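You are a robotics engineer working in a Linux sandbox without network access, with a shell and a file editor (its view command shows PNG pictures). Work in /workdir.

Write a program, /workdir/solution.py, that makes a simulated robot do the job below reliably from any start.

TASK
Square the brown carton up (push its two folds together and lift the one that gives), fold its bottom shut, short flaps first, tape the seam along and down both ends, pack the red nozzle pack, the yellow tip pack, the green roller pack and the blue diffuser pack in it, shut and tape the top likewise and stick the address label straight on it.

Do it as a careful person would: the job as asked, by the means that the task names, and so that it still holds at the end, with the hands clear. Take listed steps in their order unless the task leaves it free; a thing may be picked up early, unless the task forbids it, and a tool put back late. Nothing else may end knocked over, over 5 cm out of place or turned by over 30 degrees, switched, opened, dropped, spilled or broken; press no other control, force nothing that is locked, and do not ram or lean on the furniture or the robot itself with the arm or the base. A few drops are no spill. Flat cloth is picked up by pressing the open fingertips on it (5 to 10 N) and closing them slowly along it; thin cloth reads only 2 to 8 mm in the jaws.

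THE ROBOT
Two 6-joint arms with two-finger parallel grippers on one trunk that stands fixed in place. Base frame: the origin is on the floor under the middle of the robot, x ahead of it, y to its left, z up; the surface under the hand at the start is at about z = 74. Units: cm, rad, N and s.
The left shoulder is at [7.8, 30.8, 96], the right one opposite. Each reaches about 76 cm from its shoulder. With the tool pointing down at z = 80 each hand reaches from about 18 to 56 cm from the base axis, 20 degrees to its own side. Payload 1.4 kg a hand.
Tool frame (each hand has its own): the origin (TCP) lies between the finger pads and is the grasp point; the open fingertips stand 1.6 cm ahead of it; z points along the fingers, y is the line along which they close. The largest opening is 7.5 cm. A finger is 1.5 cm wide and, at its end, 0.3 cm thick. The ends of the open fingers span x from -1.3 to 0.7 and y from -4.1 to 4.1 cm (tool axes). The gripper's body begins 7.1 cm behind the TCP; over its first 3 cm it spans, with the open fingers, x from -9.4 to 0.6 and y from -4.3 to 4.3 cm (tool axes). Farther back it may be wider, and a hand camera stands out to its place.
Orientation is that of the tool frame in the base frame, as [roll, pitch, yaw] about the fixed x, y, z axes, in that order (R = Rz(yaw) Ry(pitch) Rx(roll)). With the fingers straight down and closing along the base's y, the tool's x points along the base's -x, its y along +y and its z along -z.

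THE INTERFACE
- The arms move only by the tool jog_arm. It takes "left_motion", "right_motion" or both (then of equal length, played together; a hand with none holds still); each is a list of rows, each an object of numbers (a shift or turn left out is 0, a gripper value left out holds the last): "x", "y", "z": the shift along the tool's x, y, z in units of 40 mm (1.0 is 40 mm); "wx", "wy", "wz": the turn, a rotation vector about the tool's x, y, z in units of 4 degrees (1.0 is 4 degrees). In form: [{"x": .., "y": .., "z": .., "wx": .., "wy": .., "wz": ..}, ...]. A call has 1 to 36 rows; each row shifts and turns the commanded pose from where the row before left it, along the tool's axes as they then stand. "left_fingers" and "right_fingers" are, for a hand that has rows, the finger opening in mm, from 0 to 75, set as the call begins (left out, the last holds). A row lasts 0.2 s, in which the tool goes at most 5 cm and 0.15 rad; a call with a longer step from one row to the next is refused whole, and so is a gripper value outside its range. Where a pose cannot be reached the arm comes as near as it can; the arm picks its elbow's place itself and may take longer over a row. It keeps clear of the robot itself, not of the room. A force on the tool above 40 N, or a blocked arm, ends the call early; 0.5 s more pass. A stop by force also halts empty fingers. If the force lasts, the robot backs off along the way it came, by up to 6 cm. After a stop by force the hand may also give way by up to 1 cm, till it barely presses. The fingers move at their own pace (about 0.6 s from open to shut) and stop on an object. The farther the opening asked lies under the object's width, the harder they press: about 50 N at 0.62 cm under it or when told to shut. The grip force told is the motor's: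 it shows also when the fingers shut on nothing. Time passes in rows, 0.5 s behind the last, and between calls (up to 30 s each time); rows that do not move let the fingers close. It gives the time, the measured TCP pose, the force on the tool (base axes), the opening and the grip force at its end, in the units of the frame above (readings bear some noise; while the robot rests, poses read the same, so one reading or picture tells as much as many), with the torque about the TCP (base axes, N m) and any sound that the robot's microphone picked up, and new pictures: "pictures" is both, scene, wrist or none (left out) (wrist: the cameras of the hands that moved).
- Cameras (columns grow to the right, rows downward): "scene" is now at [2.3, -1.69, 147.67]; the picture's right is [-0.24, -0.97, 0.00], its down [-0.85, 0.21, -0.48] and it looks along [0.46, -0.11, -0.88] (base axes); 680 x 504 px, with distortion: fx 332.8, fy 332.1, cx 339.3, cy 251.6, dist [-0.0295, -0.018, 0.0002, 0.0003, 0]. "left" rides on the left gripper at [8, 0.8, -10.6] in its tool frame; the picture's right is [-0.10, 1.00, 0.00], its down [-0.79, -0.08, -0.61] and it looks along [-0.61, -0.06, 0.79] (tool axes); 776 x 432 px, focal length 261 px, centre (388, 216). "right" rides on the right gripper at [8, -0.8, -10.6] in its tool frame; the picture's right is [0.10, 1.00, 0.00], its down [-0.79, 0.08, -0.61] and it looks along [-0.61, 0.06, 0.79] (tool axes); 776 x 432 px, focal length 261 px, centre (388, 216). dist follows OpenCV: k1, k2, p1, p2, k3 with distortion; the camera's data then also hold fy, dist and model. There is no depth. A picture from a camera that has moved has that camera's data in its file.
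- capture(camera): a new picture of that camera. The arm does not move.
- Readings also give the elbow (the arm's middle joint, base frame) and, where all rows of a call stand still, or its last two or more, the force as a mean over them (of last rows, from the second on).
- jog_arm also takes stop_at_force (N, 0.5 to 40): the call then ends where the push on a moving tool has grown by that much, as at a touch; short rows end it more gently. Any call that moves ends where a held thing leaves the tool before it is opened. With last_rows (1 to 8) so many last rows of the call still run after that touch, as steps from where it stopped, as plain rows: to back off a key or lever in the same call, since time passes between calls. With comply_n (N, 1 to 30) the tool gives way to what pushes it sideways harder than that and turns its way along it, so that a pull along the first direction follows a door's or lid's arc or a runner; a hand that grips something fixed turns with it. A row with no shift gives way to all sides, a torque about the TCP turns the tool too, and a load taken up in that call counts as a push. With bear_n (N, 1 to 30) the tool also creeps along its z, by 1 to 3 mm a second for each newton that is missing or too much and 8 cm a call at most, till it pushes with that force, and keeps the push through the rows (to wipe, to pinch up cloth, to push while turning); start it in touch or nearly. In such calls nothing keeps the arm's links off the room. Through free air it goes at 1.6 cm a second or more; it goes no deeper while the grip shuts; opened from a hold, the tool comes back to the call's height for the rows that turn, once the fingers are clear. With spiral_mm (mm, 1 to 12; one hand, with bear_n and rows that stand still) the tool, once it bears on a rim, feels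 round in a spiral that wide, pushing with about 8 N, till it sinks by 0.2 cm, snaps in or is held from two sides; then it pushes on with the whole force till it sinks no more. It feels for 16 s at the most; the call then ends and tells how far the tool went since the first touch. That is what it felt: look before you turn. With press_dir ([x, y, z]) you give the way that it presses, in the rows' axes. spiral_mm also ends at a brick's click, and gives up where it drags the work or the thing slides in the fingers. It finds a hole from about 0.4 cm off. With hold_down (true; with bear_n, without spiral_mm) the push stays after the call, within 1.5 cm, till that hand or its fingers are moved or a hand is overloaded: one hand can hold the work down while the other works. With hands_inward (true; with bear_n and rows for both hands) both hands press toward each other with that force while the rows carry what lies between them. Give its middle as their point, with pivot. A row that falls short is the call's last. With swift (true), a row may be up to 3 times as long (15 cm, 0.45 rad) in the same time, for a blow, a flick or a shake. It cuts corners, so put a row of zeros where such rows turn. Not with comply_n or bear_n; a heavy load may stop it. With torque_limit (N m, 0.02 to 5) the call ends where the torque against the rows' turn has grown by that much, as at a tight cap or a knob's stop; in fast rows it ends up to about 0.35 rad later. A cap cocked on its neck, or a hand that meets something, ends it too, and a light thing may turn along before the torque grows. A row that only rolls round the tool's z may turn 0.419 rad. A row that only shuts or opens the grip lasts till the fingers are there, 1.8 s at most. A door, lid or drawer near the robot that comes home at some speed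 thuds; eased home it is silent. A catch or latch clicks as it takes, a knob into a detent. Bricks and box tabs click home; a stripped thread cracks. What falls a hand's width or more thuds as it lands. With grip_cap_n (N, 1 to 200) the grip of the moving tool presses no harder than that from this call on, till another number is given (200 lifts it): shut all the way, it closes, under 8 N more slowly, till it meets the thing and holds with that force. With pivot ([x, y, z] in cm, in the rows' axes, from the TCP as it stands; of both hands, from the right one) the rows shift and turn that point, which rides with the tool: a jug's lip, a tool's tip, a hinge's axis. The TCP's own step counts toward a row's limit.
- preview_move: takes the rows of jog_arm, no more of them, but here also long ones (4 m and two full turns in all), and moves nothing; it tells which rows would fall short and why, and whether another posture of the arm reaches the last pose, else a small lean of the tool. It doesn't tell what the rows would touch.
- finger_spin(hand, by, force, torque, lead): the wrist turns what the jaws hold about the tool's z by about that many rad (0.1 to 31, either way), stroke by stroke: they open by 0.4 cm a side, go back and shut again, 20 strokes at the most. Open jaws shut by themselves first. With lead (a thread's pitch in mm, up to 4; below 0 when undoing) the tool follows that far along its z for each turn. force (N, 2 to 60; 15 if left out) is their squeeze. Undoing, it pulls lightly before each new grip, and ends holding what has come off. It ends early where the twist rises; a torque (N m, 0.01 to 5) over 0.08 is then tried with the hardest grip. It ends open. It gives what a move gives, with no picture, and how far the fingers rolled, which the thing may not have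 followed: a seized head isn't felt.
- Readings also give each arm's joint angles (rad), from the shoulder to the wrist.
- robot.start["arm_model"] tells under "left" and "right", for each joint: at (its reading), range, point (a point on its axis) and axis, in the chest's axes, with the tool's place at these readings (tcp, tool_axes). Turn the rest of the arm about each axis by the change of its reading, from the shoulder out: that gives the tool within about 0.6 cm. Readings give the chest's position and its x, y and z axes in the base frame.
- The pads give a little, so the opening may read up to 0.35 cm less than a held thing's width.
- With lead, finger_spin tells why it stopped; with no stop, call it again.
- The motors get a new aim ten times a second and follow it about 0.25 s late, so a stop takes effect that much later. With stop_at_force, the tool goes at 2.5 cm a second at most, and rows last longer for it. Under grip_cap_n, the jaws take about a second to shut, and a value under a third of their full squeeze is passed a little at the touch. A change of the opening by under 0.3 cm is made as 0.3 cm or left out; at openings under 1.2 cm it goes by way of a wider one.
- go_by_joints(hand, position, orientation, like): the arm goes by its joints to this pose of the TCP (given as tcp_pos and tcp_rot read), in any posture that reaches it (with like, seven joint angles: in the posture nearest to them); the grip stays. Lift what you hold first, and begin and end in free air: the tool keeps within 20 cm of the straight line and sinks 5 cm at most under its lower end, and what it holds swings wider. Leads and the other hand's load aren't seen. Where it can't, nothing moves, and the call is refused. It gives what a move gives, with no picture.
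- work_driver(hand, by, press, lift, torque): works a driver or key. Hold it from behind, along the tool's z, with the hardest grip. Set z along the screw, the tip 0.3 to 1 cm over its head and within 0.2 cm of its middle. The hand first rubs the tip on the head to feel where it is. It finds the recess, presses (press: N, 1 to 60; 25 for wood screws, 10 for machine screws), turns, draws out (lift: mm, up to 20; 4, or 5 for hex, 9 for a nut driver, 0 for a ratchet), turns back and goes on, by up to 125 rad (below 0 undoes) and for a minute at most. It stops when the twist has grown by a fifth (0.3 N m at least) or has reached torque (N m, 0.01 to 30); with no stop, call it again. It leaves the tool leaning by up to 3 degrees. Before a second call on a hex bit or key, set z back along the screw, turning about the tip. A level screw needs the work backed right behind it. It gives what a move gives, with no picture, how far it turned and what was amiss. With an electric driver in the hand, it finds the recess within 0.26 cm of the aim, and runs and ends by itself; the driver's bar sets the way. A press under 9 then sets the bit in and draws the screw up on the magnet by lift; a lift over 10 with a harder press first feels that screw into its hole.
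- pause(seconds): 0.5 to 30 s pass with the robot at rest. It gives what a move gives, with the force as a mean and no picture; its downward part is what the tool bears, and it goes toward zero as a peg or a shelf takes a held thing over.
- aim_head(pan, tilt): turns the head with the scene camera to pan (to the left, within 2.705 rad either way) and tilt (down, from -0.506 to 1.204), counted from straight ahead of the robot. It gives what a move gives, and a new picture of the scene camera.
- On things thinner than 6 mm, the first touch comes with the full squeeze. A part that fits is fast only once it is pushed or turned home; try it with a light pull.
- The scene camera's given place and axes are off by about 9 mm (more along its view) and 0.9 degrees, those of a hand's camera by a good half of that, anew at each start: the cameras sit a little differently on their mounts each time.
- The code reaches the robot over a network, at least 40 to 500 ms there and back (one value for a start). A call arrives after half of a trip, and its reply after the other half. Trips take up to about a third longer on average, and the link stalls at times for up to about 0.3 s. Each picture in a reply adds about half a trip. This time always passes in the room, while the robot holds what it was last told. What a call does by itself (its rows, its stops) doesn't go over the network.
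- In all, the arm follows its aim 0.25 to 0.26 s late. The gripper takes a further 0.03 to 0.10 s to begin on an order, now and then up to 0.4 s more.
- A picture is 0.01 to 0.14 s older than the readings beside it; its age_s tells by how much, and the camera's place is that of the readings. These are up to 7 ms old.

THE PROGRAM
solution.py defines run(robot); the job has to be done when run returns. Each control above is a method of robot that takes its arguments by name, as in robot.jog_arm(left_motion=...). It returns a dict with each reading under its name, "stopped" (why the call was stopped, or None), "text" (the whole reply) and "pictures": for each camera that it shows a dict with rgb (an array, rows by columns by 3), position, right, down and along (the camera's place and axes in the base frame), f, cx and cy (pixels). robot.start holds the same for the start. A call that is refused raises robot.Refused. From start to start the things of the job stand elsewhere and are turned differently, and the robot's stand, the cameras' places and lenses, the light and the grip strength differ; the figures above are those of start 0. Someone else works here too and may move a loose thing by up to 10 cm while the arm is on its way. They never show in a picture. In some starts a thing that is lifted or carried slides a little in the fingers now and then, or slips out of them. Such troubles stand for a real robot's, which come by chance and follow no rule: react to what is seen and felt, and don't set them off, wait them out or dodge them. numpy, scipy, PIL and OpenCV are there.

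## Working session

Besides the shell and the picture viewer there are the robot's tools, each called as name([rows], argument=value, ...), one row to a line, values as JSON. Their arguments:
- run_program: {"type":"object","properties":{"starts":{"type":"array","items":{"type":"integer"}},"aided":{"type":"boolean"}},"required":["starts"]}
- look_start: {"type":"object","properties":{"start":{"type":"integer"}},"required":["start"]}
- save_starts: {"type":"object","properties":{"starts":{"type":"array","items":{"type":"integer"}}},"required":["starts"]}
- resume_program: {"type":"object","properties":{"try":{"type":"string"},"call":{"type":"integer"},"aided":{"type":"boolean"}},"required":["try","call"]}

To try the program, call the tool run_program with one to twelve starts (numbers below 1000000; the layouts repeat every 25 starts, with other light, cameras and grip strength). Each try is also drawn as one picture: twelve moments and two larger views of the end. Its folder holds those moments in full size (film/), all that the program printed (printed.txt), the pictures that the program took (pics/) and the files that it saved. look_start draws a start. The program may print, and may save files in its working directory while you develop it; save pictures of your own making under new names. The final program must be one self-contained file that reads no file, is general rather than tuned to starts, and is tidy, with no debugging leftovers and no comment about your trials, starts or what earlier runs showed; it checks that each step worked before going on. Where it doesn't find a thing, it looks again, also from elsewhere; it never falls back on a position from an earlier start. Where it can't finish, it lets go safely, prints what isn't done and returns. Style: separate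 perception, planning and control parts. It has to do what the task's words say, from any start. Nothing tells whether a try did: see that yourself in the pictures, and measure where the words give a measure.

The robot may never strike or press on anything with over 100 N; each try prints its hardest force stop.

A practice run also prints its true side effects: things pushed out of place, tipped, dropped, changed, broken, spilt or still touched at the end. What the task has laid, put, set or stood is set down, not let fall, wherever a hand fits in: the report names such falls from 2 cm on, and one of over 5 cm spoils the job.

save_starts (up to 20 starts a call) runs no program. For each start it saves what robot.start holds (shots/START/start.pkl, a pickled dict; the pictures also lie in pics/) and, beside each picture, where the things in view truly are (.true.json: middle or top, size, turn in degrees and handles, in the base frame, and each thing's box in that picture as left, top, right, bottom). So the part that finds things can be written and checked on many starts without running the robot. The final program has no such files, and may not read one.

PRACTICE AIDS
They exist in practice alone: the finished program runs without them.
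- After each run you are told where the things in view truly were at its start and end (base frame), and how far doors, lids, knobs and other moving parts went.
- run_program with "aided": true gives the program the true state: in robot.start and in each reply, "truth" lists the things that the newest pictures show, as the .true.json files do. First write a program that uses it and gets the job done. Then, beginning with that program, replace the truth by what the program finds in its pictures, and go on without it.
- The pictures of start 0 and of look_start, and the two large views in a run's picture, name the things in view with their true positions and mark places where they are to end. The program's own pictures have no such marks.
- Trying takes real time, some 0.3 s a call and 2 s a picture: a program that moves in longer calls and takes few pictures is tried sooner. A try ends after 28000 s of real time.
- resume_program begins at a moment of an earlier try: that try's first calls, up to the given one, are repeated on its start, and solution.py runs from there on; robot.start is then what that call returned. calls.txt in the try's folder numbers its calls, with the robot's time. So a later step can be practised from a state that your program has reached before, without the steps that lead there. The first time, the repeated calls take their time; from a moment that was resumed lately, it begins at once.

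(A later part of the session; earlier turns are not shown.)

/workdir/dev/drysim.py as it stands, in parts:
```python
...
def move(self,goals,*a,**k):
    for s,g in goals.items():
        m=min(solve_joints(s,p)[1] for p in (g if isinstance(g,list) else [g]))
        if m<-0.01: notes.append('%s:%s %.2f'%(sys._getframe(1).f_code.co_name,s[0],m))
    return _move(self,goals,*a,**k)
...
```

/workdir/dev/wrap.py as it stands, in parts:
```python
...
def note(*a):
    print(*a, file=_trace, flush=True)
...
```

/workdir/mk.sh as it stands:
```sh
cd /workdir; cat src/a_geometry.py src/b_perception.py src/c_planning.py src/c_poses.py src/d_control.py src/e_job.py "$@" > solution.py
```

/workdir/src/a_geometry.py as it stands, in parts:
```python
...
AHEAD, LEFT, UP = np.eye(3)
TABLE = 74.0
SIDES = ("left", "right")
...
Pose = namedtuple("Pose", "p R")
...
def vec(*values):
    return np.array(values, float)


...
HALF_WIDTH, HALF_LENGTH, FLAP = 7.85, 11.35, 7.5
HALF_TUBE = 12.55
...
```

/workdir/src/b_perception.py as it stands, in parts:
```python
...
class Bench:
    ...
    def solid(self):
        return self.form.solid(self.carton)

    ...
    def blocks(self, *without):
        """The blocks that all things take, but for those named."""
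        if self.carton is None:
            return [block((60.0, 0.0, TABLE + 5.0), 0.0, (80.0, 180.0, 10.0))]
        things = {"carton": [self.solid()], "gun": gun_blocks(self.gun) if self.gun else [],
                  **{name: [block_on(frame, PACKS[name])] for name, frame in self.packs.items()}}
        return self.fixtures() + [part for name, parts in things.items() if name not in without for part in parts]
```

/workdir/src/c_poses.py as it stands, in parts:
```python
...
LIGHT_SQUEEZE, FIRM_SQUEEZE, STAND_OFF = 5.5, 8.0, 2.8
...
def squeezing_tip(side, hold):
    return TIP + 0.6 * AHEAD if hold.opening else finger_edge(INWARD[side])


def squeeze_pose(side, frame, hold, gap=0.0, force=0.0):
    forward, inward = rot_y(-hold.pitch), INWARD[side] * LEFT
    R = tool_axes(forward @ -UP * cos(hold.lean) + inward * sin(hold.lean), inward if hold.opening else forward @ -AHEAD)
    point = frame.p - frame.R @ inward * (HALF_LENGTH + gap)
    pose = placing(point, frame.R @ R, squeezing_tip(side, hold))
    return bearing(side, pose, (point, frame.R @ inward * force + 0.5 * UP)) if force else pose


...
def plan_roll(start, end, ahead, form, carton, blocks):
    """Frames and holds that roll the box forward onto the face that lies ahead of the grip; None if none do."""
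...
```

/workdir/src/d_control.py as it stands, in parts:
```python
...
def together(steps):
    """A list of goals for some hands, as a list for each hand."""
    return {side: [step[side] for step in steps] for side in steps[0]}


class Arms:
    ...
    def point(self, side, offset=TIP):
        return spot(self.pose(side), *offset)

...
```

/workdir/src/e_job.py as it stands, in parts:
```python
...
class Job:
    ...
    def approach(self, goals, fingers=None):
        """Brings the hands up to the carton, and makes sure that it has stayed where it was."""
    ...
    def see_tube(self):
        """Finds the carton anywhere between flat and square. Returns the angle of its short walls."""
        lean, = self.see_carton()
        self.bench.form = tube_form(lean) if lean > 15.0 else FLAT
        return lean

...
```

run_program(starts=[5,12,24,9,23,0], aided=true)

```text
start 5: the program ran to its end; ended at 304 s after 132 calls; force stops 0; side effects: none; picture: runs/086_start5/film.png
truly, at the start (base frame, cm): brown carton middle [43.0, -13.4, 74.2], turned -96.0 degrees; red nozzle pack middle [39.0, 21.1, 75.5], turned -96.0 degrees; brown carton inside top [38.5, -13.0, 81.8], turned -96.0 degrees; yellow tip pack middle [34.0, 10.4, 75.4], turned -117.0 degrees; green roller pack middle [51.1, 8.7, 75.6], turned 92.0 degrees; blue diffuser pack middle [47.7, 25.8, 75.5], turned -115.0 degrees; address label middle [67.2, 13.6, 81.5], turned -99.0 degrees; brown carton left bottom flap middle [34.9, -9.1, 74.8], turned to 0.0 degrees (shut 90.0, open 0.0); brown carton front bottom flap middle [34.1, -12.5, 74.2], turned to 0.0 degrees (shut 90.0, open 0.0); brown carton left wall middle [43.3, -9.9, 74.8], turned to 2.0 degrees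 (shut 90.0, open 0.0); brown carton back bottom flap middle [32.7, -27.5, 75.1], turned to 0.0 degrees (shut 90.0, open 0.0); brown carton back wall middle [41.5, -28.3, 75.1], turned to 178.0 degrees (shut 90.0, open 0.0); brown carton left top flap middle [51.8, -10.7, 74.8], turned to 0.0 degrees (shut 90.0, open 0.0); brown carton front top flap middle [51.8, -14.3, 74.2], turned to 0.0 degrees (shut 90.0, open 0.0); brown carton back top flap middle [50.4, -29.2, 75.1], turned to 0.0 degrees (shut 90.0, open 0.0); red tape gun middle [56.8, -42.5, 76.9], turned 15.0 degrees
truly, at the end (base frame, cm): brown carton middle [39.6, 11.9, 74.2], turned -85.0 degrees; red nozzle pack middle [40.2, 40.9, 75.5], turned -89.0 degrees; brown carton inside top [35.2, 11.5, 81.8], turned -85.0 degrees; yellow tip pack middle [50.8, 38.2, 75.4], turned 95.0 degrees; green roller pack middle [58.2, 30.3, 75.6], turned 141.0 degrees; blue diffuser pack middle [47.7, 27.9, 75.5], turned -114.0 degrees; address label middle [67.2, 13.6, 81.5], turned -99.0 degrees; brown carton left bottom flap middle [30.5, 18.6, 81.0], turned to 0.0 degrees (shut 90.0, open 0.0); brown carton left wall middle [39.0, 19.4, 81.0], turned to 60.4 degrees (shut 90.0, open 0.0); brown carton left top flap middle [47.4, 20.1, 81.0], turned to 0.2 degrees (shut 90.0, open 0.0)
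truly, parts that move: brown carton left bottom flap turns from 90 (shut) to 0 (open) degrees: 0 at the start, 0 to 0 on the way, 0 at the end; brown carton front bottom flap turns from 90 (shut) to 0 (open) degrees: 0 at the start, 0 to 0.6 on the way, 0.6 at the end; brown carton left wall turns from 90 (shut) to 0 (open) degrees: 2 at the start, 2 to 135 on the way, 60.4 at the end; brown carton back bottom flap turns from 90 (shut) to 0 (open) degrees: 0 at the start, 0 to 0.1 on the way, 0.1 at the end; brown carton back wall turns from 90 (shut) to 0 (open) degrees: 178 at the start, 45 to 178 on the way, 133 at the end; brown carton left top flap turns from 90 (shut) to 0 (open) degrees: 0 at the start, -0.1 to 0.4 on the way, 0.2 at the end; brown carton front top flap turns from 90 (shut) to 0 (open) degrees: 0 at the start, 0 to 5.6 on the way, 1.1 at the end; brown carton back top flap turns from 90 (shut) to 0 (open) degrees: 0 at the start, 0 to 5.6 on the way, 1.8 at the end
FAILED standing it bottom up: the box has not rolled | 304 s, 132 calls, 45 pics | ['the box has not rolled @ roll_box < stand_bottom_up', 'the box has not rolled @ roll_box < stand_bottom_up', 'the box has not rolled @ roll_box < stand_bottom_up', 'the box has not rolled @ roll_box < stand_bottom_up']

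start 12: the program ran to its end; ended at 210 s after 99 calls; force stops 0; side effects: none; picture: runs/086_start12/film.png
truly, at the start (base frame, cm): brown carton middle [51.0, -14.9, 74.2], turned -57.0 degrees; red nozzle pack middle [40.6, 9.5, 75.5], turned -18.0 degrees; brown carton inside top [47.2, -17.3, 81.8], turned -57.0 degrees; yellow tip pack middle [44.2, 27.4, 75.4], turned 108.0 degrees; green roller pack middle [53.9, 24.8, 75.6], turned 6.0 degrees; blue diffuser pack middle [53.6, 9.7, 75.5], turned 81.0 degrees; address label middle [74.3, 3.9, 81.5], turned -77.0 degrees; brown carton left bottom flap middle [42.0, -16.5, 74.8], turned to 0.0 degrees (shut 90.0, open 0.0); brown carton front bottom flap middle [43.5, -19.7, 74.2], turned to 0.0 degrees (shut 90.0, open 0.0); brown carton left wall middle [49.1, -12.0, 74.8], turned to 2.0 degrees (shut 90.0, open 0.0); brown carton left top flap middle [56.3, -7.4, 74.8], turned to 0.0 degrees (shut 90.0, open 0.0); brown carton front top flap middle [58.5, -10.1, 74.2], turned to 0.0 degrees (shut 90.0, open 0.0); brown carton back bottom flap middle [51.6, -32.3, 75.1], turned to 0.0 degrees (shut 90.0, open 0.0); brown carton back wall middle [59.1, -27.6, 75.1], turned to 178.0 degrees (shut 90.0, open 0.0); brown carton back top flap middle [66.6, -22.8, 75.1], turned to 0.0 degrees (shut 90.0, open 0.0)
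truly, at the end (base frame, cm): brown carton middle [37.4, -1.7, 74.2], turned -93.0 degrees; red nozzle pack middle [63.9, 30.1, 75.5], turned -50.0 degrees; yellow tip pack middle [44.2, 27.4, 75.4], turned 108.0 degrees; green roller pack middle [53.9, 24.8, 75.6], turned 6.0 degrees; blue diffuser pack middle [60.2, 17.3, 75.5], turned 177.0 degrees; address label middle [74.3, 3.9, 81.5], turned -77.0 degrees; brown carton right bottom flap middle [28.1, -16.0, 80.8], turned to 0.0 degrees (shut 90.0, open 0.0); brown carton back bottom flap middle [28.1, -8.5, 87.6], turned to 0.0 degrees (shut 90.0, open 0.0); brown carton right top flap middle [45.0, -17.0, 80.8], turned to -0.1 degrees (shut 90.0, open 0.0); brown carton back wall middle [37.0, -9.0, 87.6], turned to 119.3 degrees (shut 90.0, open 0.0)
truly, parts that move: brown carton left bottom flap turns from 90 (shut) to 0 (open) degrees: 0 at the start, 0 to 0 on the way, 0 at the end; brown carton front bottom flap turns from 90 (shut) to 0 (open) degrees: 0 at the start, 0 to 0.2 on the way, 0.2 at the end; brown carton left wall turns from 90 (shut) to 0 (open) degrees: 2 at the start, 2 to 135 on the way, 54.4 at the end; brown carton left top flap turns from 90 (shut) to 0 (open) degrees: 0 at the start, 0 to 0 on the way, 0 at the end; brown carton front top flap turns from 90 (shut) to 0 (open) degrees: 0 at the start, 0 to 3.1 on the way, 1.1 at the end; brown carton back bottom flap turns from 90 (shut) to 0 (open) degrees: 0 at the start, 0 to 0 on the way, 0 at the end; brown carton back wall turns from 90 (shut) to 0 (open) degrees: 178 at the start, 45 to 178 on the way, 119.3 at the end; brown carton back top flap turns from 90 (shut) to 0 (open) degrees: 0 at the start, 0 to 5 on the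 way, 1.5 at the end
FAILED standing it bottom up: the box has not rolled | 210 s, 99 calls, 40 pics | ['the box has not rolled @ roll_box < stand_bottom_up', 'the carton has moved @ approach < squeeze_along', 'the box has not rolled @ roll_box < stand_bottom_up', 'the carton has moved @ approach < squeeze_along', 'the box has not rolled @ roll_box < stand_bottom_up', 'the carton has moved @ approach < squeeze_along', 'the box has not rolled @ roll_box < stand_bottom_up']

start 24: the program ran to its end; ended at 309 s after 129 calls; force stops 0; side effects: none; picture: runs/086_start24/film.png
truly, at the start (base frame, cm): brown carton middle [41.0, -13.4, 74.2], turned -65.0 degrees; red nozzle pack middle [44.0, 14.6, 75.5], turned 78.0 degrees; brown carton inside top [37.0, -15.4, 81.8], turned -65.0 degrees; yellow tip pack middle [34.0, 21.4, 75.4], turned 52.0 degrees; green roller pack middle [42.7, 4.8, 75.6], turned 172.0 degrees; blue diffuser pack middle [46.0, 23.8, 75.5], turned -18.0 degrees; address label middle [65.7, 9.4, 81.5], turned -51.0 degrees; brown carton left bottom flap middle [31.8, -13.9, 74.8], turned to 0.0 degrees (shut 90.0, open 0.0); brown carton left wall middle [39.5, -10.3, 74.8], turned to 2.0 degrees (shut 90.0, open 0.0); brown carton front bottom flap middle [33.0, -17.3, 74.2], turned to 0.0 degrees (shut 90.0, open 0.0); brown carton left top flap middle [47.1, -6.6, 74.8], turned to 0.0 degrees (shut 90.0, open 0.0); brown carton front top flap middle [49.0, -9.6, 74.2], turned to 0.0 degrees (shut 90.0, open 0.0); brown carton back bottom flap middle [39.4, -30.8, 75.1], turned to 0.0 degrees (shut 90.0, open 0.0); brown carton back wall middle [47.4, -27.0, 75.1], turned to 178.0 degrees (shut 90.0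, open 0.0); brown carton back top flap middle [55.4, -23.2, 75.1], turned to 0.0 degrees (shut 90.0, open 0.0); label feeder middle [67.7, 11.0, 77.7], turned -51.0 degrees
truly, at the end (base frame, cm): brown carton middle [46.6, -6.8, 74.2], turned -91.0 degrees; red nozzle pack middle [41.1, 38.2, 75.5], turned 1.0 degrees; brown carton inside top [42.2, -6.8, 81.8], turned -91.0 degrees; yellow tip pack middle [34.6, 24.7, 75.4], turned 49.0 degrees; green roller pack middle [53.4, 37.2, 75.6], turned 178.0 degrees; blue diffuser pack middle [46.0, 24.2, 75.5], turned -14.0 degrees; address label middle [65.7, 9.4, 81.5], turned -51.0 degrees; brown carton right bottom flap middle [38.0, -17.5, 81.8], turned to 1.3 degrees (shut 90.0, open 0.0); brown carton right wall middle [46.5, -17.7, 81.9], turned to 92.5 degrees (shut 90.0, open 0.0)
truly, parts that move: brown carton left bottom flap turns from 90 (shut) to 0 (open) degrees: 0 at the start, 0 to 2.3 on the way, 1.2 at the end; brown carton left wall turns from 90 (shut) to 0 (open) degrees: 2 at the start, 2 to 135 on the way, 93.5 at the end; brown carton front bottom flap turns from 90 (shut) to 0 (open) degrees: 0 at the start, 0 to 0.9 on the way, 0.5 at the end; brown carton left top flap turns from 90 (shut) to 0 (open) degrees: 0 at the start, -0.7 to 0.1 on the way, -0.6 at the end; brown carton front top flap turns from 90 (shut) to 0 (open) degrees: 0 at the start, 0 to 3.8 on the way, 1.2 at the end; brown carton back bottom flap turns from 90 (shut) to 0 (open) degrees: 0 at the start, -0.3 to 0.3 on the way, -0.3 at the end; brown carton back wall turns from 90 (shut) to 0 (open) degrees: 178 at the start, 45 to 178 on the way, 86.5 at the end; brown carton back top flap turns from 90 (shut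) to 0 (open) degrees: 0 at the start, 0 to 2.3 on the way, 1.4 at the end
FAILED standing it bottom up: the box has not rolled | 308 s, 129 calls, 49 pics | ['the fold does not give @ open_out < square_up', 'the box has not rolled @ roll_box < stand_bottom_up', 'the box has not rolled @ roll_box < stand_bottom_up', 'the box has not rolled @ roll_box < stand_bottom_up', 'the box has not rolled @ roll_box < stand_bottom_up']

start 9: the program ran to its end; ended at 272 s after 117 calls; force stops 0; side effects: none; picture: runs/086_start9/film.png
truly, at the start (base frame, cm): brown carton middle [49.3, -23.9, 74.2], turned -88.0 degrees; red nozzle pack middle [42.9, -2.6, 75.5], turned 29.0 degrees; brown carton inside top [44.8, -24.0, 81.8], turned -88.0 degrees; yellow tip pack middle [59.0, -1.7, 75.4], turned -5.0 degrees; green roller pack middle [70.2, -3.0, 75.6], turned 174.0 degrees; blue diffuser pack middle [42.8, 22.8, 75.5], turned 62.0 degrees; address label middle [58.0, 14.9, 81.5], turned -103.0 degrees; brown carton left bottom flap middle [40.7, -20.6, 74.8], turned to 0.0 degrees (shut 90.0, open 0.0); brown carton front bottom flap middle [40.4, -24.2, 74.2], turned to 0.0 degrees (shut 90.0, open 0.0); brown carton left wall middle [49.2, -20.4, 74.8], turned to 2.0 degrees (shut 90.0, open 0.0); brown carton back bottom flap middle [40.8, -39.1, 75.1], turned to 0.0 degrees (shut 90.0, open 0.0); brown carton left top flap middle [57.7, -20.1, 74.8], turned to 0.0 degrees (shut 90.0, open 0.0); brown carton front top flap middle [58.1, -23.6, 74.2], turned to 0.0 degrees (shut 90.0, open 0.0); brown carton back wall middle [49.7, -38.9, 75.1], turned to 178.0 degrees (shut 90.0, open 0.0); brown carton back top flap middle [58.6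, -38.6, 75.1], turned to 0.0 degrees (shut 90.0, open 0.0)
truly, at the end (base frame, cm): brown carton middle [49.3, -23.9, 74.2], turned -88.0 degrees; red nozzle pack middle [63.7, 27.3, 75.5], turned 3.0 degrees; brown carton inside top [44.8, -24.0, 81.8], turned -88.0 degrees; yellow tip pack middle [54.1, 27.3, 75.4], turned 2.0 degrees; green roller pack middle [62.0, -8.6, 76.3], turned 111.0 degrees; blue diffuser pack middle [42.8, 22.8, 75.5], turned 62.0 degrees; address label middle [58.0, 14.9, 81.5], turned -103.0 degrees; brown carton right bottom flap middle [41.3, -42.6, 74.4], turned to -0.0 degrees (shut 90.0, open 0.0); brown carton back bottom flap middle [40.8, -39.1, 75.1], turned to 0.0 degrees (shut 90.0, open 0.0); brown carton back wall middle [49.7, -38.9, 75.1], turned to 178.0 degrees (shut 90.0, open 0.0); brown carton front bottom flap middle [40.4, -24.2, 74.2], turned to 0.0 degrees (shut 90.0, open 0.0); brown carton left bottom flap middle [40.7, -20.6, 74.8], turned to 0.0 degrees (shut 90.0, open 0.0)
truly, parts that move: brown carton left bottom flap turns from 90 (shut) to 0 (open) degrees: 0 at the start, 0 to 0 on the way, 0 at the end; brown carton front bottom flap turns from 90 (shut) to 0 (open) degrees: 0 at the start, 0 to 0 on the way, 0 at the end; brown carton left wall turns from 90 (shut) to 0 (open) degrees: 2 at the start, 2 to 2 on the way, 2 at the end; brown carton back bottom flap turns from 90 (shut) to 0 (open) degrees: 0 at the start, 0 to 0 on the way, 0 at the end; brown carton left top flap turns from 90 (shut) to 0 (open) degrees: 0 at the start, 0 to 0 on the way, 0 at the end; brown carton front top flap turns from 90 (shut) to 0 (open) degrees: 0 at the start, 0 to 0 on the way, 0 at the end;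 brown carton back wall turns from 90 (shut) to 0 (open) degrees: 178 at the start, 178 to 178 on the way, 178 at the end; brown carton back top flap turns from 90 (shut) to 0 (open) degrees: 0 at the start, 0 to 0 on the way, 0 at the end
FAILED squaring the carton up: the green pack has moved | 272 s, 117 calls, 55 pics | ['the green pack has moved @ see_pack_below < take_pack', 'the green pack has moved @ see_pack_below < take_pack', 'the green pack has moved @ see_pack_below < take_pack', 'the green pack has moved @ see_pack_below < take_pack', 'the green pack has moved @ see_pack_below < take_pack', 'the green pack has moved @ see_pack_below < take_pack']

start 23: the program ran to its end; ended at 213 s after 107 calls; force stops 0; side effects: none; picture: runs/086_start23/film.png
truly, at the start (base frame, cm): brown carton middle [46.5, -27.5, 74.2], turned -90.0 degrees; red nozzle pack middle [34.6, 5.9, 75.5], turned -123.0 degrees; brown carton inside top [42.0, -27.5, 81.8], turned -90.0 degrees; yellow tip pack middle [49.8, 11.3, 75.4], turned 69.0 degrees; green roller pack middle [42.7, -11.3, 75.6], turned 49.0 degrees; blue diffuser pack middle [62.5, -16.9, 75.5], turned -83.0 degrees; address label middle [64.0, -2.0, 81.5], turned -90.0 degrees; brown carton left bottom flap middle [38.0, -24.0, 74.8], turned to 0.0 degrees (shut 90.0, open 0.0); brown carton front bottom flap middle [37.6, -27.5, 74.2], turned to 0.0 degrees (shut 90.0, open 0.0); brown carton left wall middle [46.5, -24.0, 74.8], turned to 2.0 degrees (shut 90.0, open 0.0); brown carton back bottom flap middle [37.6, -42.5, 75.1], turned to 0.0 degrees (shut 90.0, open 0.0); brown carton back wall middle [46.5, -42.5, 75.1], turned to 178.0 degrees (shut 90.0, open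 0.0); brown carton left top flap middle [55.0, -24.0, 74.8], turned to 0.0 degrees (shut 90.0, open 0.0); brown carton front top flap middle [55.4, -27.5, 74.2], turned to 0.0 degrees (shut 90.0, open 0.0); brown carton back top flap middle [55.4, -42.5, 75.1], turned to 0.0 degrees (shut 90.0, open 0.0)
truly, at the end (base frame, cm): brown carton middle [43.1, -31.8, 74.2], turned -72.0 degrees; red nozzle pack middle [56.3, 22.8, 75.5], turned 86.0 degrees; brown carton inside top [38.9, -33.2, 81.8], turned -72.0 degrees; yellow tip pack middle [34.0, 22.9, 75.4], turned -94.0 degrees; green roller pack middle [40.4, 25.1, 75.6], turned 87.0 degrees; blue diffuser pack middle [59.6, -17.0, 75.8], turned -82.0 degrees; address label middle [64.0, -2.0, 81.5], turned -90.0 degrees; brown carton back bottom flap middle [39.3, -48.8, 75.1], turned to 0.0 degrees (shut 90.0, open 0.0); brown carton front bottom flap middle [34.7, -34.6, 74.2], turned to 0.0 degrees (shut 90.0, open 0.0); brown carton left bottom flap middle [34.0, -31.1, 74.8], turned to 0.0 degrees (shut 90.0, open 0.0); brown carton back wall middle [47.7, -46.1, 75.1], turned to 178.0 degrees (shut 90.0, open 0.0); brown carton left wall middle [42.0, -28.5, 74.8], turned to 2.0 degrees (shut 90.0, open 0.0); red tape gun middle [48.9, -68.6, 76.9], turned 10.0 degrees; brown carton back top flap middle [56.2, -43.4, 75.1], turned to 0.0 degrees (shut 90.0, open 0.0); brown carton front top flap middle [51.6, -29.1, 74.2], turned to -0.0 degrees (shut 90.0, open 0.0); brown carton left top flap middle [50.1, -25.9, 74.8], turned to 0.4 degrees (shut 90.0, open 0.0)
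truly, parts that move: brown carton left bottom flap turns from 90 (shut) to 0 (open) degrees: 0 at the start, 0 to 0 on the way, 0 at the end; brown carton front bottom flap turns from 90 (shut) to 0 (open) degrees: 0 at the start, 0 to 0 on the way, 0 at the end; brown carton left wall turns from 90 (shut) to 0 (open) degrees: 2 at the start, 2 to 2 on the way, 2 at the end; brown carton back bottom flap turns from 90 (shut) to 0 (open) degrees: 0 at the start, 0 to 0 on the way, 0 at the end; brown carton back wall turns from 90 (shut) to 0 (open) degrees: 178 at the start, 178 to 178 on the way, 178 at the end; brown carton left top flap turns from 90 (shut) to 0 (open) degrees: 0 at the start, 0 to 0.4 on the way, 0.4 at the end; brown carton front top flap turns from 90 (shut) to 0 (open) degrees: 0 at the start, 0 to 0 on the way, -0 at the end; brown carton back top flap turns from 90 (shut) to 0 (open) degrees: 0 at the start, 0 to 0 on the way, 0 at the end
FAILED squaring the carton up: the blue pack has moved | 213 s, 107 calls, 49 pics | ['the blue pack has moved @ see_pack_below < take_pack', 'the blue pack has moved @ see_pack_below < take_pack', 'the blue pack has moved @ see_pack_below < take_pack', 'the blue pack has moved @ see_pack_below < take_pack', 'the blue pack has moved @ see_pack_below < take_pack', 'the blue pack has moved @ see_pack_below < take_pack']

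start 0: the program ran to its end; ended at 310 s after 127 calls; force stops 0; side effects: none; picture: runs/086_start0/film.png
truly, at the start (base frame, cm): brown carton middle [43.6, -23.1, 74.2], turned -72.0 degrees; red nozzle pack middle [43.4, -3.7, 75.5], turned 99.0 degrees; brown carton inside top [39.4, -24.6, 81.8], turned -72.0 degrees; yellow tip pack middle [39.0, 8.3, 75.4], turned -92.0 degrees; green roller pack middle [61.9, 4.9, 75.6], turned 133.0 degrees; blue diffuser pack middle [54.4, 15.4, 75.5], turned 33.0 degrees; address label middle [73.7, -6.7, 81.5], turned -87.0 degrees; brown carton left bottom flap middle [34.4, -22.5, 74.8], turned to 0.0 degrees (shut 90.0, open 0.0); brown carton front bottom flap middle [35.2, -25.9, 74.2], turned to 0.0 degrees (shut 90.0, open 0.0); brown carton left wall middle [42.5, -19.8, 74.8], turned to 2.0 degrees (shut 90.0, open 0.0); brown carton back bottom flap middle [39.9, -40.2, 75.1], turned to 0.0 degrees (shut 90.0, open 0.0); brown carton left top flap middle [50.6, -17.1, 74.8], turned to 0.0 degrees (shut 90.0, open 0.0); brown carton front top flap middle [52.0, -20.4, 74.2], turned to 0.0 degrees (shut 90.0, open 0.0); brown carton back wall middle [48.3, -37.4, 75.1], turned to 178.0 degrees (shut 90.0, open 0.0); brown carton back top flap middle [56.7, -34.6, 75.1], turned to 0.0 degrees (shut 90.0, open 0.0)
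truly, at the end (base frame, cm): brown carton middle [47.2, 10.9, 74.2], turned -72.0 degrees; red nozzle pack middle [51.3, 29.1, 75.5], turned 79.0 degrees; yellow tip pack middle [40.3, 29.6, 75.4], turned -82.0 degrees; green roller pack middle [61.4, 20.2, 75.6], turned -134.0 degrees; blue diffuser pack middle [64.0, 29.9, 75.5], turned 1.0 degrees; address label middle [73.7, -6.7, 81.5], turned -87.0 degrees; brown carton left bottom flap middle [36.8, 15.3, 80.9], turned to 1.3 degrees (shut 90.0, open 0.0); brown carton left wall middle [44.8, 18.0, 81.0], turned to 60.3 degrees (shut 90.0, open 0.0)
truly, parts that move: brown carton left bottom flap turns from 90 (shut) to 0 (open) degrees: 0 at the start, 0 to 1.3 on the way, 1.3 at the end; brown carton front bottom flap turns from 90 (shut) to 0 (open) degrees: 0 at the start, 0 to 1.1 on the way, 0.6 at the end; brown carton left wall turns from 90 (shut) to 0 (open) degrees: 2 at the start, 2 to 135 on the way, 60.3 at the end; brown carton back bottom flap turns from 90 (shut) to 0 (open) degrees: 0 at the start, 0 to 0.1 on the way, 0.1 at the end; brown carton left top flap turns from 90 (shut) to 0 (open) degrees: 0 at the start, 0 to 0.8 on the way, 0.8 at the end; brown carton front top flap turns from 90 (shut) to 0 (open) degrees: 0 at the start, 0 to 3.1 on the way, 1.1 at the end; brown carton back wall turns from 90 (shut) to 0 (open) degrees: 178 at the start, 45 to 178 on the way, 130.9 at the end; brown carton back top flap turns from 90 (shut) to 0 (open) degrees: 0 at the start, 0 to 4.9 on the way, 1.5 at the end
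FAILED standing it bottom up: the box has not rolled | 310 s, 127 calls, 45 pics | ['the box has not rolled @ roll_box < stand_bottom_up', 'the box has not rolled @ roll_box < stand_bottom_up', 'the box cannot be shifted @ shift_box < roll_box', 'the box has not rolled @ roll_box < stand_bottom_up']
```

```bash
cd /workdir && grep -n "STEP 2" -A22 runs/086_start0/trace.txt | cut -c1-260; grep -n "STEP 2" -A14 runs/086_start24/trace.txt | cut -c1-260; cat dev/lag.py
```

```text
87:=== STEP 2 standing it bottom up at call 67
88---- attempt stand_bottom_up at call 67
89-#68 171 picture<scene<find<see_carton PIC
90-    find_carton  [43.2 -9.6  2.  91.2] misfit 0.02 seen 0.96
91-#69 177 move<travel<approach<squeeze_along L[40. 6.1 82.9] F[2 0 -2] g0.0 R[41.4 -25.3 83.2] F[-1 0 3] g0.0
92-#70 178 move<settle<approach<squeeze_along L[40.1 6.1 83.1] F[0 0 -1] g7.5 R[41.2 -25.3 82.9] F[0 1 0] g7.5
93-#71 178 picture<scene<find<see_carton PIC
94-    find_carton  [43.2 -9.5  2.3 90.5] misfit 0.02 seen 0.97
95-#72 180 move<squeeze_along<roll_box<stand_bottom_up L[39.8 2.9 83.5] F[0 5 0] g7.5 R[41. -22.4 83.2] F[1 -4 0] g7.5 | C=[43.3 -9.4 74.2],-88,t0
96-#73 188 move<squeeze_along<roll_box<stand_bottom_up L[44. 8.7 89.4] F[-3 0 0] g7.5 R[44.5 -14.8 91.3] F[0 -1 5] g7.5 | C=[42.9 -1. 74.4],-85,t2 | th=72
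97-#74 189 move<squeeze_along<roll_box<stand_bottom_up L[44.1 9. 89. ] F[1 0 0] g7.5 R[44.7 -15.1 91.1] F[0 -2 4] g7.5
98-#75 191 move<squeeze_along<roll_box<stand_bottom_up L[44.1 12.5 88.9] F[0 0 1] g7.5 R[44.5 -18.6 89.4] F[1 0 1] g7.5 | th=55
99-#76 191 picture<scene<find<see_carton PIC
100-    find_carton  [ 35.7  -4.3  -0.7  -1.6 -23.  -12.4  15.1] misfit 0.06 seen 0.93
101-#77 191 picture<scene<roll_box<stand_bottom_up PIC
102-    top_face  plain
103-TROUBLE the box has not rolled @ roll_box < stand_bottom_up
104-#78 193 move<free_hands L[43.9 12.4 88.7] F[6 1 -1] g7.5 R[44.5 -18.6 89.5] F[-1 -1 0] g7.5
105-#79 197 move<travel<park<free_hands L[19.9 49.8 98. ] F[0 -2 -1] g0.0 R[20.2 -50. 97.9] F[0 -1 0] g7.5
106-#80 197 picture<scene<find<see_things PIC
107-    find_gun  [ 64.  -64.3  34.7] misfit 0.04 seen 0.96
108-    find_label  [73.5 -6.6  3.5] misfit 0.04 seen 0.98
109-#81 197 picture<scene<find<see_things PIC
90:=== STEP 2 standing it bottom up at call 62
91---- attempt stand_bottom_up at call 62
92-#63 157 picture<scene<find<see_carton PIC
93-    find_carton  [42.5 -9.  -1.4 89.6] misfit 0.02 seen 0.95
94-#64 162 move<travel<approach<squeeze_along L[40.4 6.8 83. ] F[0 1 0] g0.0 R[39.8 -24.9 83. ] F[-1 1 -2] g0.0
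95-#65 163 move<settle<approach<squeeze_along L[40.5 6.8 83.2] F[0 0 1] g7.5 R[39.8 -24.9 82.9] F[0 0 -1] g7.5
96-#66 163 picture<scene<find<see_carton PIC
97-    find_carton  [42.5 -8.7 -1.  88.2] misfit 0.02 seen 0.96
98-#67 165 move<squeeze_along<roll_box<stand_bottom_up L[39.9 3.7 83.3] F[0 5 0] g7.5 R[40. -22.1 83.2] F[1 -6 1] g7.5
99-#68 173 move<squeeze_along<roll_box<stand_bottom_up L[44.1 9.1 89.5] F[1 -1 0] g7.5 R[44.6 -15.5 91.2] F[-2 -1 5] g7.5 | C=[41.4 -1. 74.5],-84,t3 | th=71 | fT=3
100-#69 174 move<squeeze_along<roll_box<stand_bottom_up L[44.1 9.4 89.2] F[-1 0 0] g7.5 R[44.8 -15.7 91.1] F[0 -1 5] g7.5
101-#70 176 move<squeeze_along<roll_box<stand_bottom_up L[44.1 12.6 88.8] F[-1 1 1] g7.5 R[44.3 -18.8 89.5] F[-2 0 2] g7.5 | C=[41.1 -0.8 74.2],-82,t0 | th=55
102-#71 176 picture<scene<find<see_carton PIC
103-    find_carton  [ 35.2  -4.1  -0.6  -1.  -28.9 -11.   23.8] misfit 0.06 seen 0.94
104-#72 176 picture<scene<roll_box<stand_bottom_up PIC
import sys,pickle,glob,numpy as np
sys.path.insert(0,'/workdir')
exec(open('/workdir/src/a_geometry.py').read())
np.set_printoptions(precision=1,suppress=True,linewidth=200)
d=sorted(glob.glob('/workdir/runs/'+sys.argv[1]+'*'),key=len)[0]
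L=pickle.load(open(d+'/log.pkl','rb'))
a,b=int(sys.argv[2]),int(sys.argv[3])
for k,(n,name,ch,x,aim) in enumerate(L):
    if a<=n<=b and 'left_tcp_pos' in x and name=='jog_arm':
        aim=L[min(k+1,len(L)-1)][4]; s='%d'%n
        for h in SIDES:
            P=Pose(np.array(x[h+'_tcp_pos']),Rotation.from_euler('xyz',x[h+'_tcp_rot']).as_matrix()); A=Pose(*aim[h])
            s+=' %s tip%s lag%s ex%s F%s'%(h[0],spot(P,*TIP),spot(A,*TIP)-spot(P,*TIP),exerted(h,A,P,spot(P,*TIP)),np.round(x[h+'_contact_force']).astype(int))
        for t in x.get('truth') or []:
            if 'flap' in t['name'] and t['centre'][2]>83 and abs(t['now'])>1: s+=' %s=%.0f'%(t['name'].split()[2][0],t['now'])
        print(re.sub(r' +',' ',s).replace('[ ','['))
```

View /workdir/runs/086_start0/film.png

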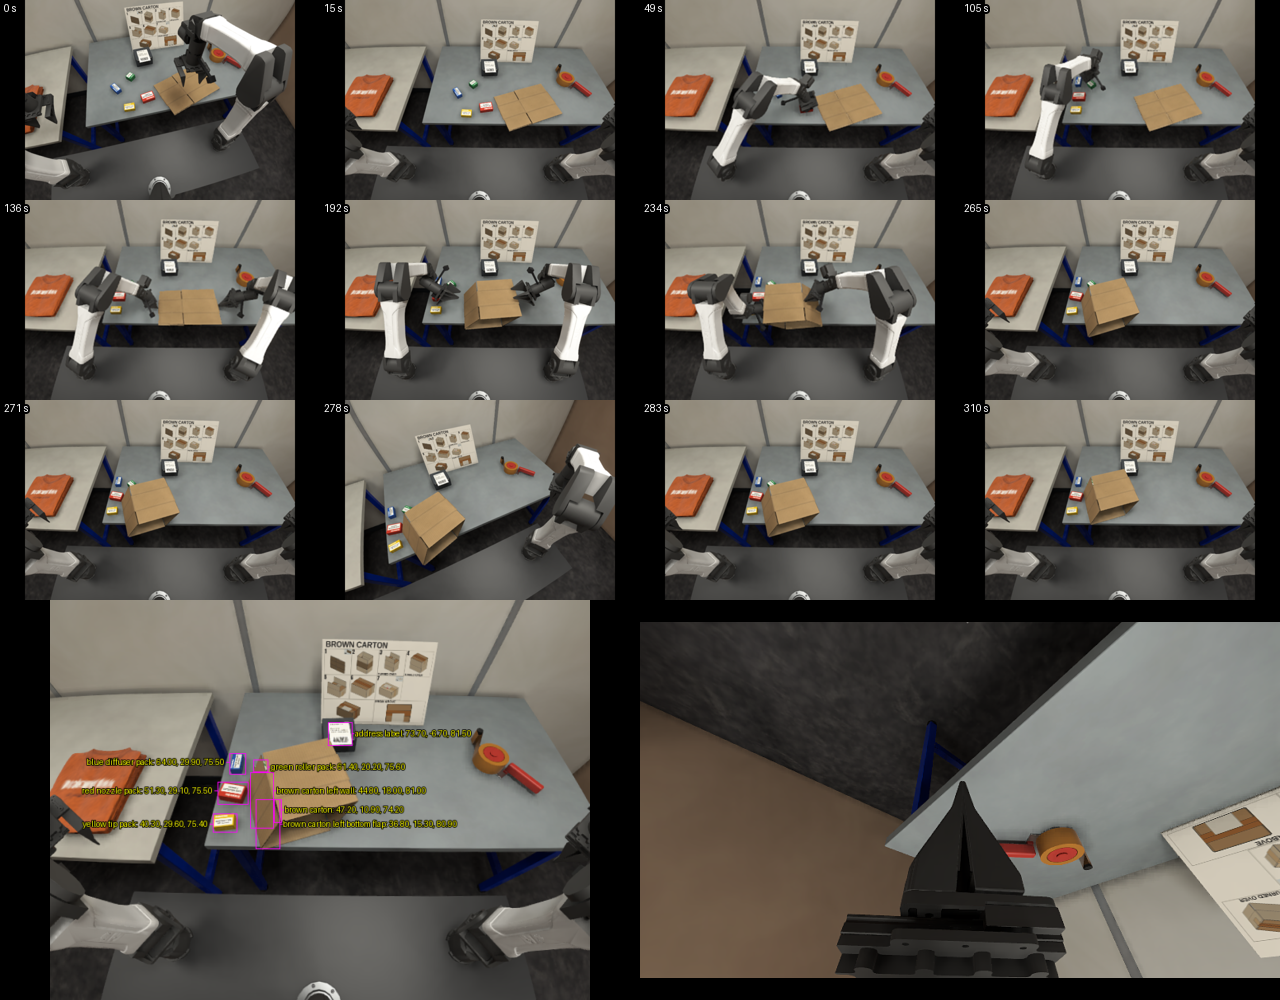

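```bash
cd /workdir && cat dev/walls.py | head -30; cat > dev/x21.py <<'EOF'
def experiment(job, px):
    arms, bench = job.arms, job.bench
    job.see_tube()
    start = Pose(vec(*bench.solid().centre[:2], TABLE + HALF_WIDTH + 1) + bench.carton.R @ AHEAD * -2.0, bench.carton.R)
    frames, holds = plan_roll(start, job.station, HALF_TUBE + 2, bench.form, bench.solid(), bench.blocks("carton"))
    note(holds)
    def hands(frame, gap, effort=0.0):
        return {side: squeeze_pose(side, frame, holds[side], gap, job.squeeze * effort) for side in SIDES}
    job.approach(hands(frames[0], STAND_OFF), {side: 7.5 for side in SIDES})
    arms.move(together([hands(frames[0], 0.0), hands(frames[0], 0.0, 1.0)]), step=1.1, pictures="both")
    left, right = (arms.point(side, squeezing_tip(side, holds[side])) for side in SIDES)
    gap = float(np.clip((left - right) @ frames[0].R @ LEFT / 2 - HALF_LENGTH, -1.0, 1.0)); note('gap', gap)
    for f in frames[1:8]:
        arms.move(hands(f, gap, 1.0), step=1.1, turn=3.3, pictures="scene")
EOF
./mkdev.py - 086_start0 c67 dev/x21.py
```

```text
import sys,pickle,glob,numpy as np
np.set_printoptions(precision=1,suppress=True,linewidth=200)
d=sorted(glob.glob('/workdir/runs/'+sys.argv[1]+'*'),key=len)[0]
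L=pickle.load(open(d+'/log.pkl','rb'))
a,b=int(sys.argv[2]),int(sys.argv[3])
for n,name,ch,x,aim in L:
    if a<=n<=b and x.get('truth') and 'left_tcp_pos' in x:
        T={t['name'].replace('brown carton','').strip():t for t in x['truth'] if 'carton' in t['name']}
        s='%d t%.1f L%s R%s'%(n,x['time_s'],np.array(x['left_tcp_pos']),np.array(x['right_tcp_pos']))
        for k in ('left wall','right wall'):
            if k in T: s+=' %s %s th%.0f'%(k[0],np.array(T[k]['centre']),T[k]['now'])
        for k in T:
            if 'flap' in k and k.split()[0] in('left','right') and abs(T[k]['centre'][2])>80: s+=' %s ax%.0f a%.0f'%(k[0]+k.split()[1][0],np.degrees(np.arctan(T[k]['axis'][1]/T[k]['axis'][0])),T[k]['now'])
        if '' in T: s+=' yaw%.0f'%T['']['yaw']
        print(s)
resume /workdir/runs/086_start0 call 67
```

resume_program(try="086_start0", call=67, aided=true)

```text
start 0: the program ran to its end; ended at 194 s after 12 calls; force stops 0; side effects: none; picture: runs/087_start0/film.png
truly, at the start (base frame, cm): brown carton middle [43.6, -23.1, 74.2], turned -72.0 degrees; red nozzle pack middle [43.4, -3.7, 75.5], turned 99.0 degrees; brown carton inside top [39.4, -24.6, 81.8], turned -72.0 degrees; yellow tip pack middle [39.0, 8.3, 75.4], turned -92.0 degrees; green roller pack middle [61.9, 4.9, 75.6], turned 133.0 degrees; blue diffuser pack middle [54.4, 15.4, 75.5], turned 33.0 degrees; address label middle [73.7, -6.7, 81.5], turned -87.0 degrees; brown carton left bottom flap middle [34.4, -22.5, 74.8], turned to 0.0 degrees (shut 90.0, open 0.0); brown carton front bottom flap middle [35.2, -25.9, 74.2], turned to 0.0 degrees (shut 90.0, open 0.0); brown carton left wall middle [42.5, -19.8, 74.8], turned to 2.0 degrees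 (shut 90.0, open 0.0); brown carton back bottom flap middle [39.9, -40.2, 75.1], turned to 0.0 degrees (shut 90.0, open 0.0); brown carton left top flap middle [50.6, -17.1, 74.8], turned to 0.0 degrees (shut 90.0, open 0.0); brown carton front top flap middle [52.0, -20.4, 74.2], turned to 0.0 degrees (shut 90.0, open 0.0); brown carton back wall middle [48.3, -37.4, 75.1], turned to 178.0 degrees (shut 90.0, open 0.0); brown carton back top flap middle [56.7, -34.6, 75.1], turned to 0.0 degrees (shut 90.0, open 0.0)
truly, at the end (base frame, cm): brown carton middle [42.9, -1.0, 74.2], turned -87.0 degrees; red nozzle pack middle [51.1, 27.2, 75.5], turned 92.0 degrees; brown carton inside top [38.5, -1.2, 81.8], turned -87.0 degrees; yellow tip pack middle [41.0, 27.3, 75.4], turned -88.0 degrees; green roller pack middle [61.4, 20.2, 75.6], turned -134.0 degrees; address label middle [73.7, -6.7, 81.5], turned -87.0 degrees; brown carton back wall middle [43.2, -5.3, 88.9], turned to 106.9 degrees (shut 90.0, open 0.0); brown carton left wall middle [42.5, 8.0, 81.6], turned to 73.1 degrees (shut 90.0, open 0.0); brown carton right wall middle [43.7, -14.3, 81.5], turned to 73.1 degrees (shut 90.0, open 0.0); brown carton left top flap middle [50.9, 8.5, 81.6], turned to -0.0 degrees (shut 90.0, open 0.0); brown carton back top flap middle [52.0, -4.8, 88.9], turned to 0.1 degrees (shut 90.0, open 0.0); brown carton right top flap middle [52.1, -13.8, 81.5], turned to -0.0 degrees (shut 90.0, open 0.0); brown carton back bottom flap middle [34.3, -5.8, 88.9], turned to 0.0 degrees (shut 90.0, open 0.0); brown carton right bottom flap middle [35.2, -14.7, 81.5], turned to 1.4 degrees (shut 90.0, open 0.0); brown carton left bottom flap middle [34.0, 7.6, 81.6],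 turned to 0.0 degrees (shut 90.0, open 0.0); brown carton front bottom flap middle [34.1, -1.5, 74.2], turned to 0.2 degrees (shut 90.0, open 0.0)
truly, parts that move: brown carton left bottom flap turns from 90 (shut) to 0 (open) degrees: 0 at the start, 0 to 0 on the way, 0 at the end; brown carton front bottom flap turns from 90 (shut) to 0 (open) degrees: 0 at the start, 0 to 0.2 on the way, 0.2 at the end; brown carton left wall turns from 90 (shut) to 0 (open) degrees: 2 at the start, 2 to 134 on the way, 73.1 at the end; brown carton back bottom flap turns from 90 (shut) to 0 (open) degrees: 0 at the start, 0 to 0 on the way, 0 at the end; brown carton left top flap turns from 90 (shut) to 0 (open) degrees: 0 at the start, 0 to 0 on the way, -0 at the end; brown carton front top flap turns from 90 (shut) to 0 (open) degrees: 0 at the start, 0 to 0 on the way, 0 at the end; brown carton back wall turns from 90 (shut) to 0 (open) degrees: 178 at the start, 46 to 178 on the way, 106.9 at the end; brown carton back top flap turns from 90 (shut) to 0 (open) degrees: 0 at the start, 0 to 0.1 on the way, 0.1 at the end
DONE | 194 s, 79 calls, 12 pics | []
```

```bash
cd /workdir && cut -c1-230 runs/087_start0/trace.txt; python3 dev/lag.py 087 72 80 | cut -c1-220; ls runs/087_start0/pics; 
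```

```text
=== STEP 0 experiment at call 67
#68 0 picture<scene<find<see_carton PIC | C=[43.4 -9.8 74.2],-88,t0 | red=[51.1 27.2 75.5],92,t0 | yellow=[41. 27.3 75.4],-88,t0 | green=[61.4 20.2 75.6],-134,t0 | blue=[64. 29.9 75.5],1,t0 | label=[73.7 -6.7 81.5],-87,t0 | th=91 
    find_carton  [43.3 -9.5  2.  90.6] misfit 0.02 seen 0.96
{'left': Hold(pitch=60, lean=52, opening=7.5), 'right': Hold(pitch=75, lean=52, opening=7.5)}
#69 176 move<travel<approach<experiment L[40.1 6.2 82.8] F[0 0 -1] g0.0 R[41.5 -25.3 83.1] F[0 0 1] g0.0 | bT=0
#70 178 move<settle<approach<experiment L[40.3 6.2 83.2] F[0 0 0] g7.5 R[41.2 -25.2 82.8] F[-2 1 2] g7.5
#71 178 picture<scene<find<see_carton PIC
    find_carton  [43.2 -9.5  2.3 90.5] misfit 0.02 seen 0.97
#72 180 move<experiment PIC L[39.8 2.9 83.4] F[0 5 1] g7.5 R[41.1 -22.3 83.2] F[1 -4 0] g7.5 | C=[43.3 -9.4 74.2],-88,t0 | label feeder=[76.3 -6.6 77.7],-87,t0
gap -0.3908277336185755
#73 182 move<experiment PIC L[39.9 2.7 84.5] F[1 6 -5] g7.5 R[41.5 -22.3 84.6] F[2 -5 -2] g7.5 | C=[43.6 -9.4 74.8],-87,t3 | th=86
#74 184 move<experiment PIC L[40.2 3.4 88.3] F[2 4 -3] g7.5 R[41.8 -20.9 88.5] F[3 -5 -2] g7.5 | C=[43.1 -8.1 76.8],-85,t13 | th=75
#75 186 move<experiment PIC L[40.7 3.9 91.4] F[-1 0 0] g7.5 R[41.6 -19.1 91.1] F[-1 -1 -2] g7.5 | C=[44. -4.5 77.2],-79,t16 | th=64
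#76 188 move<experiment PIC L[41.5 4.9 93.7] F[-1 0 1] g7.5 R[42. -17.7 93.3] F[-2 1 -1] g7.5 | C=[42.9 -1. 74.2],-87,t0 | th=73
#77 190 move<experiment PIC L[42.3 6. 94.1] F[-2 0 0] g7.5 R[42.6 -16.6 93.9] F[-4 0 -1] g7.5
#78 192 move<experiment PIC L[43.1 6.9 93.3] F[-3 0 -1] g7.5 R[43.3 -15.5 93.3] F[1 -1 -1] g7.5
#79 194 move<experiment PIC L[43.9 8.1 91.4] F[-6 -1 1] g7.5 R[44. -14.5 91.6] F[-2 1 1] g7.5
DONE
72 l tip[40.7 1.6 82.9] lag[-0.3 -0.7 0.9] ex[-0. -2.8 0.7] F[0 5 1] r tip[42. -21. 83.] lag[-1. 1. -0.] ex[-0.2 4.7 -0.7] F[1 -4 0]
73 l tip[40.8 1.5 84. ] lag[-0.3 -0.9 1.2] ex[0.4 -4. 0.4] F[1 6 -5] r tip[42.4 -21. 84.3] lag[-1.4 1.4 0.2] ex[-0.1 6.2 -0.3] F[2 -5 -2]
74 l tip[40.9 2.1 87.6] lag[0. -0.5 1.1] ex[-0.3 -1.4 1.1] F[2 4 -3] r tip[42.6 -19.6 88.1] lag[-1.2 1.2 -0. ] ex[-0.6 4.9 -0.9] F[3 -5 -2]
75 l tip[41.2 2.6 90.6] lag[0.3 0.1 0.6] ex[-1.1 2.4 1. ] F[-1 0 0] r tip[42.2 -17.8 90.4] lag[-0.3 0.4 0.3] ex[0.5 2.1 0.1] F[-1 -1 -2] r=1
76 l tip[41.7 3.6 92.8] lag[0.2 0.2 -0. ] ex[-1.2 1.9 0.3] F[-1 0 1] r tip[42.4 -16.4 92.5] lag[-0.1 0.1 -0.1] ex[0.9 1.3 -0.6] F[-2 1 -1]
77 l tip[42.3 4.6 93.1] lag[0.2 0.2 0. ] ex[-1.2 1.7 0.9] F[-2 0 0] r tip[42.8 -15.3 93.1] lag[-0. 0.1 -0.1] ex[0.6 1. -0.6] F[-4 0 -1]
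78 l tip[42.8 5.6 92.4] lag[0.2 0.3 -0. ] ex[-0.2 1.6 0.7] F[-3 0 -1] r tip[43.3 -14.1 92.4] lag[-0.1 0.1 -0.1] ex[0.9 1. -0.7] F[1 -1 -1]
79 l tip[43.4 6.8 90.6] lag[-0.4 -0.9 1.8] ex[16.6 -11.3 -10.4] F[-6 -1 1] r tip[43.8 -13.2 90.7] lag[-0.5 -0.9 1.6] ex[11.1 -1.7 -2.4] F[-2 1 1]
089_scene.json
089_scene.png
090_scene.json
090_scene.png
093_scene.json
093_scene.png
094_left.json
094_left.png
094_right.json
094_right.png
094_scene.json
094_scene.png
095_scene.json
095_scene.png
096_scene.json
096_scene.png
097_scene.json
097_scene.png
098_scene.json
098_scene.png
099_scene.json
099_scene.png
100_scene.json
100_scene.png
101_scene.json
101_scene.png
```

```bash
cd /workdir && python3 dev/walls.py 087 72 76 | cut -c1-220; python3 -c "
from PIL import Image
ims=[Image.open('runs/087_start0/pics/%03d_scene.png'%k).crop((200,110,520,370)).resize((640,520)) for k in (94,96,97)]+[Image.open('runs/087_start0/pics/094_left.png').resize((640,356)),Image.open('runs/087_start0/pics/094_right.png').resize((640,356))]
M=Image.new('RGB',(1920,880))
for i,m in enumerate(ims): M.paste(m,((i%3)*640,(i//3)*520))
M.resize((1440,660)).save('v/m.png')"
```

```text
Traceback (most recent call last):
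  File "/workdir/dev/walls.py", line 13, in <module>
    if 'flap' in k and k.split()[0] in('left','right') and abs(T[k]['centre'][2])>80: s+=' %s ax%.0f a%.0f'%(k[0]+k.split()[1][0],np.degrees(np.arctan(T[k]['axis'][1]/T[k]['axis'][0])),T[k]['now'])
                                                                                                                                                       ~~~~~~~~~~~~~~~^~~~~~~~~~~~~~~~
ZeroDivisionError: float division by zero
```

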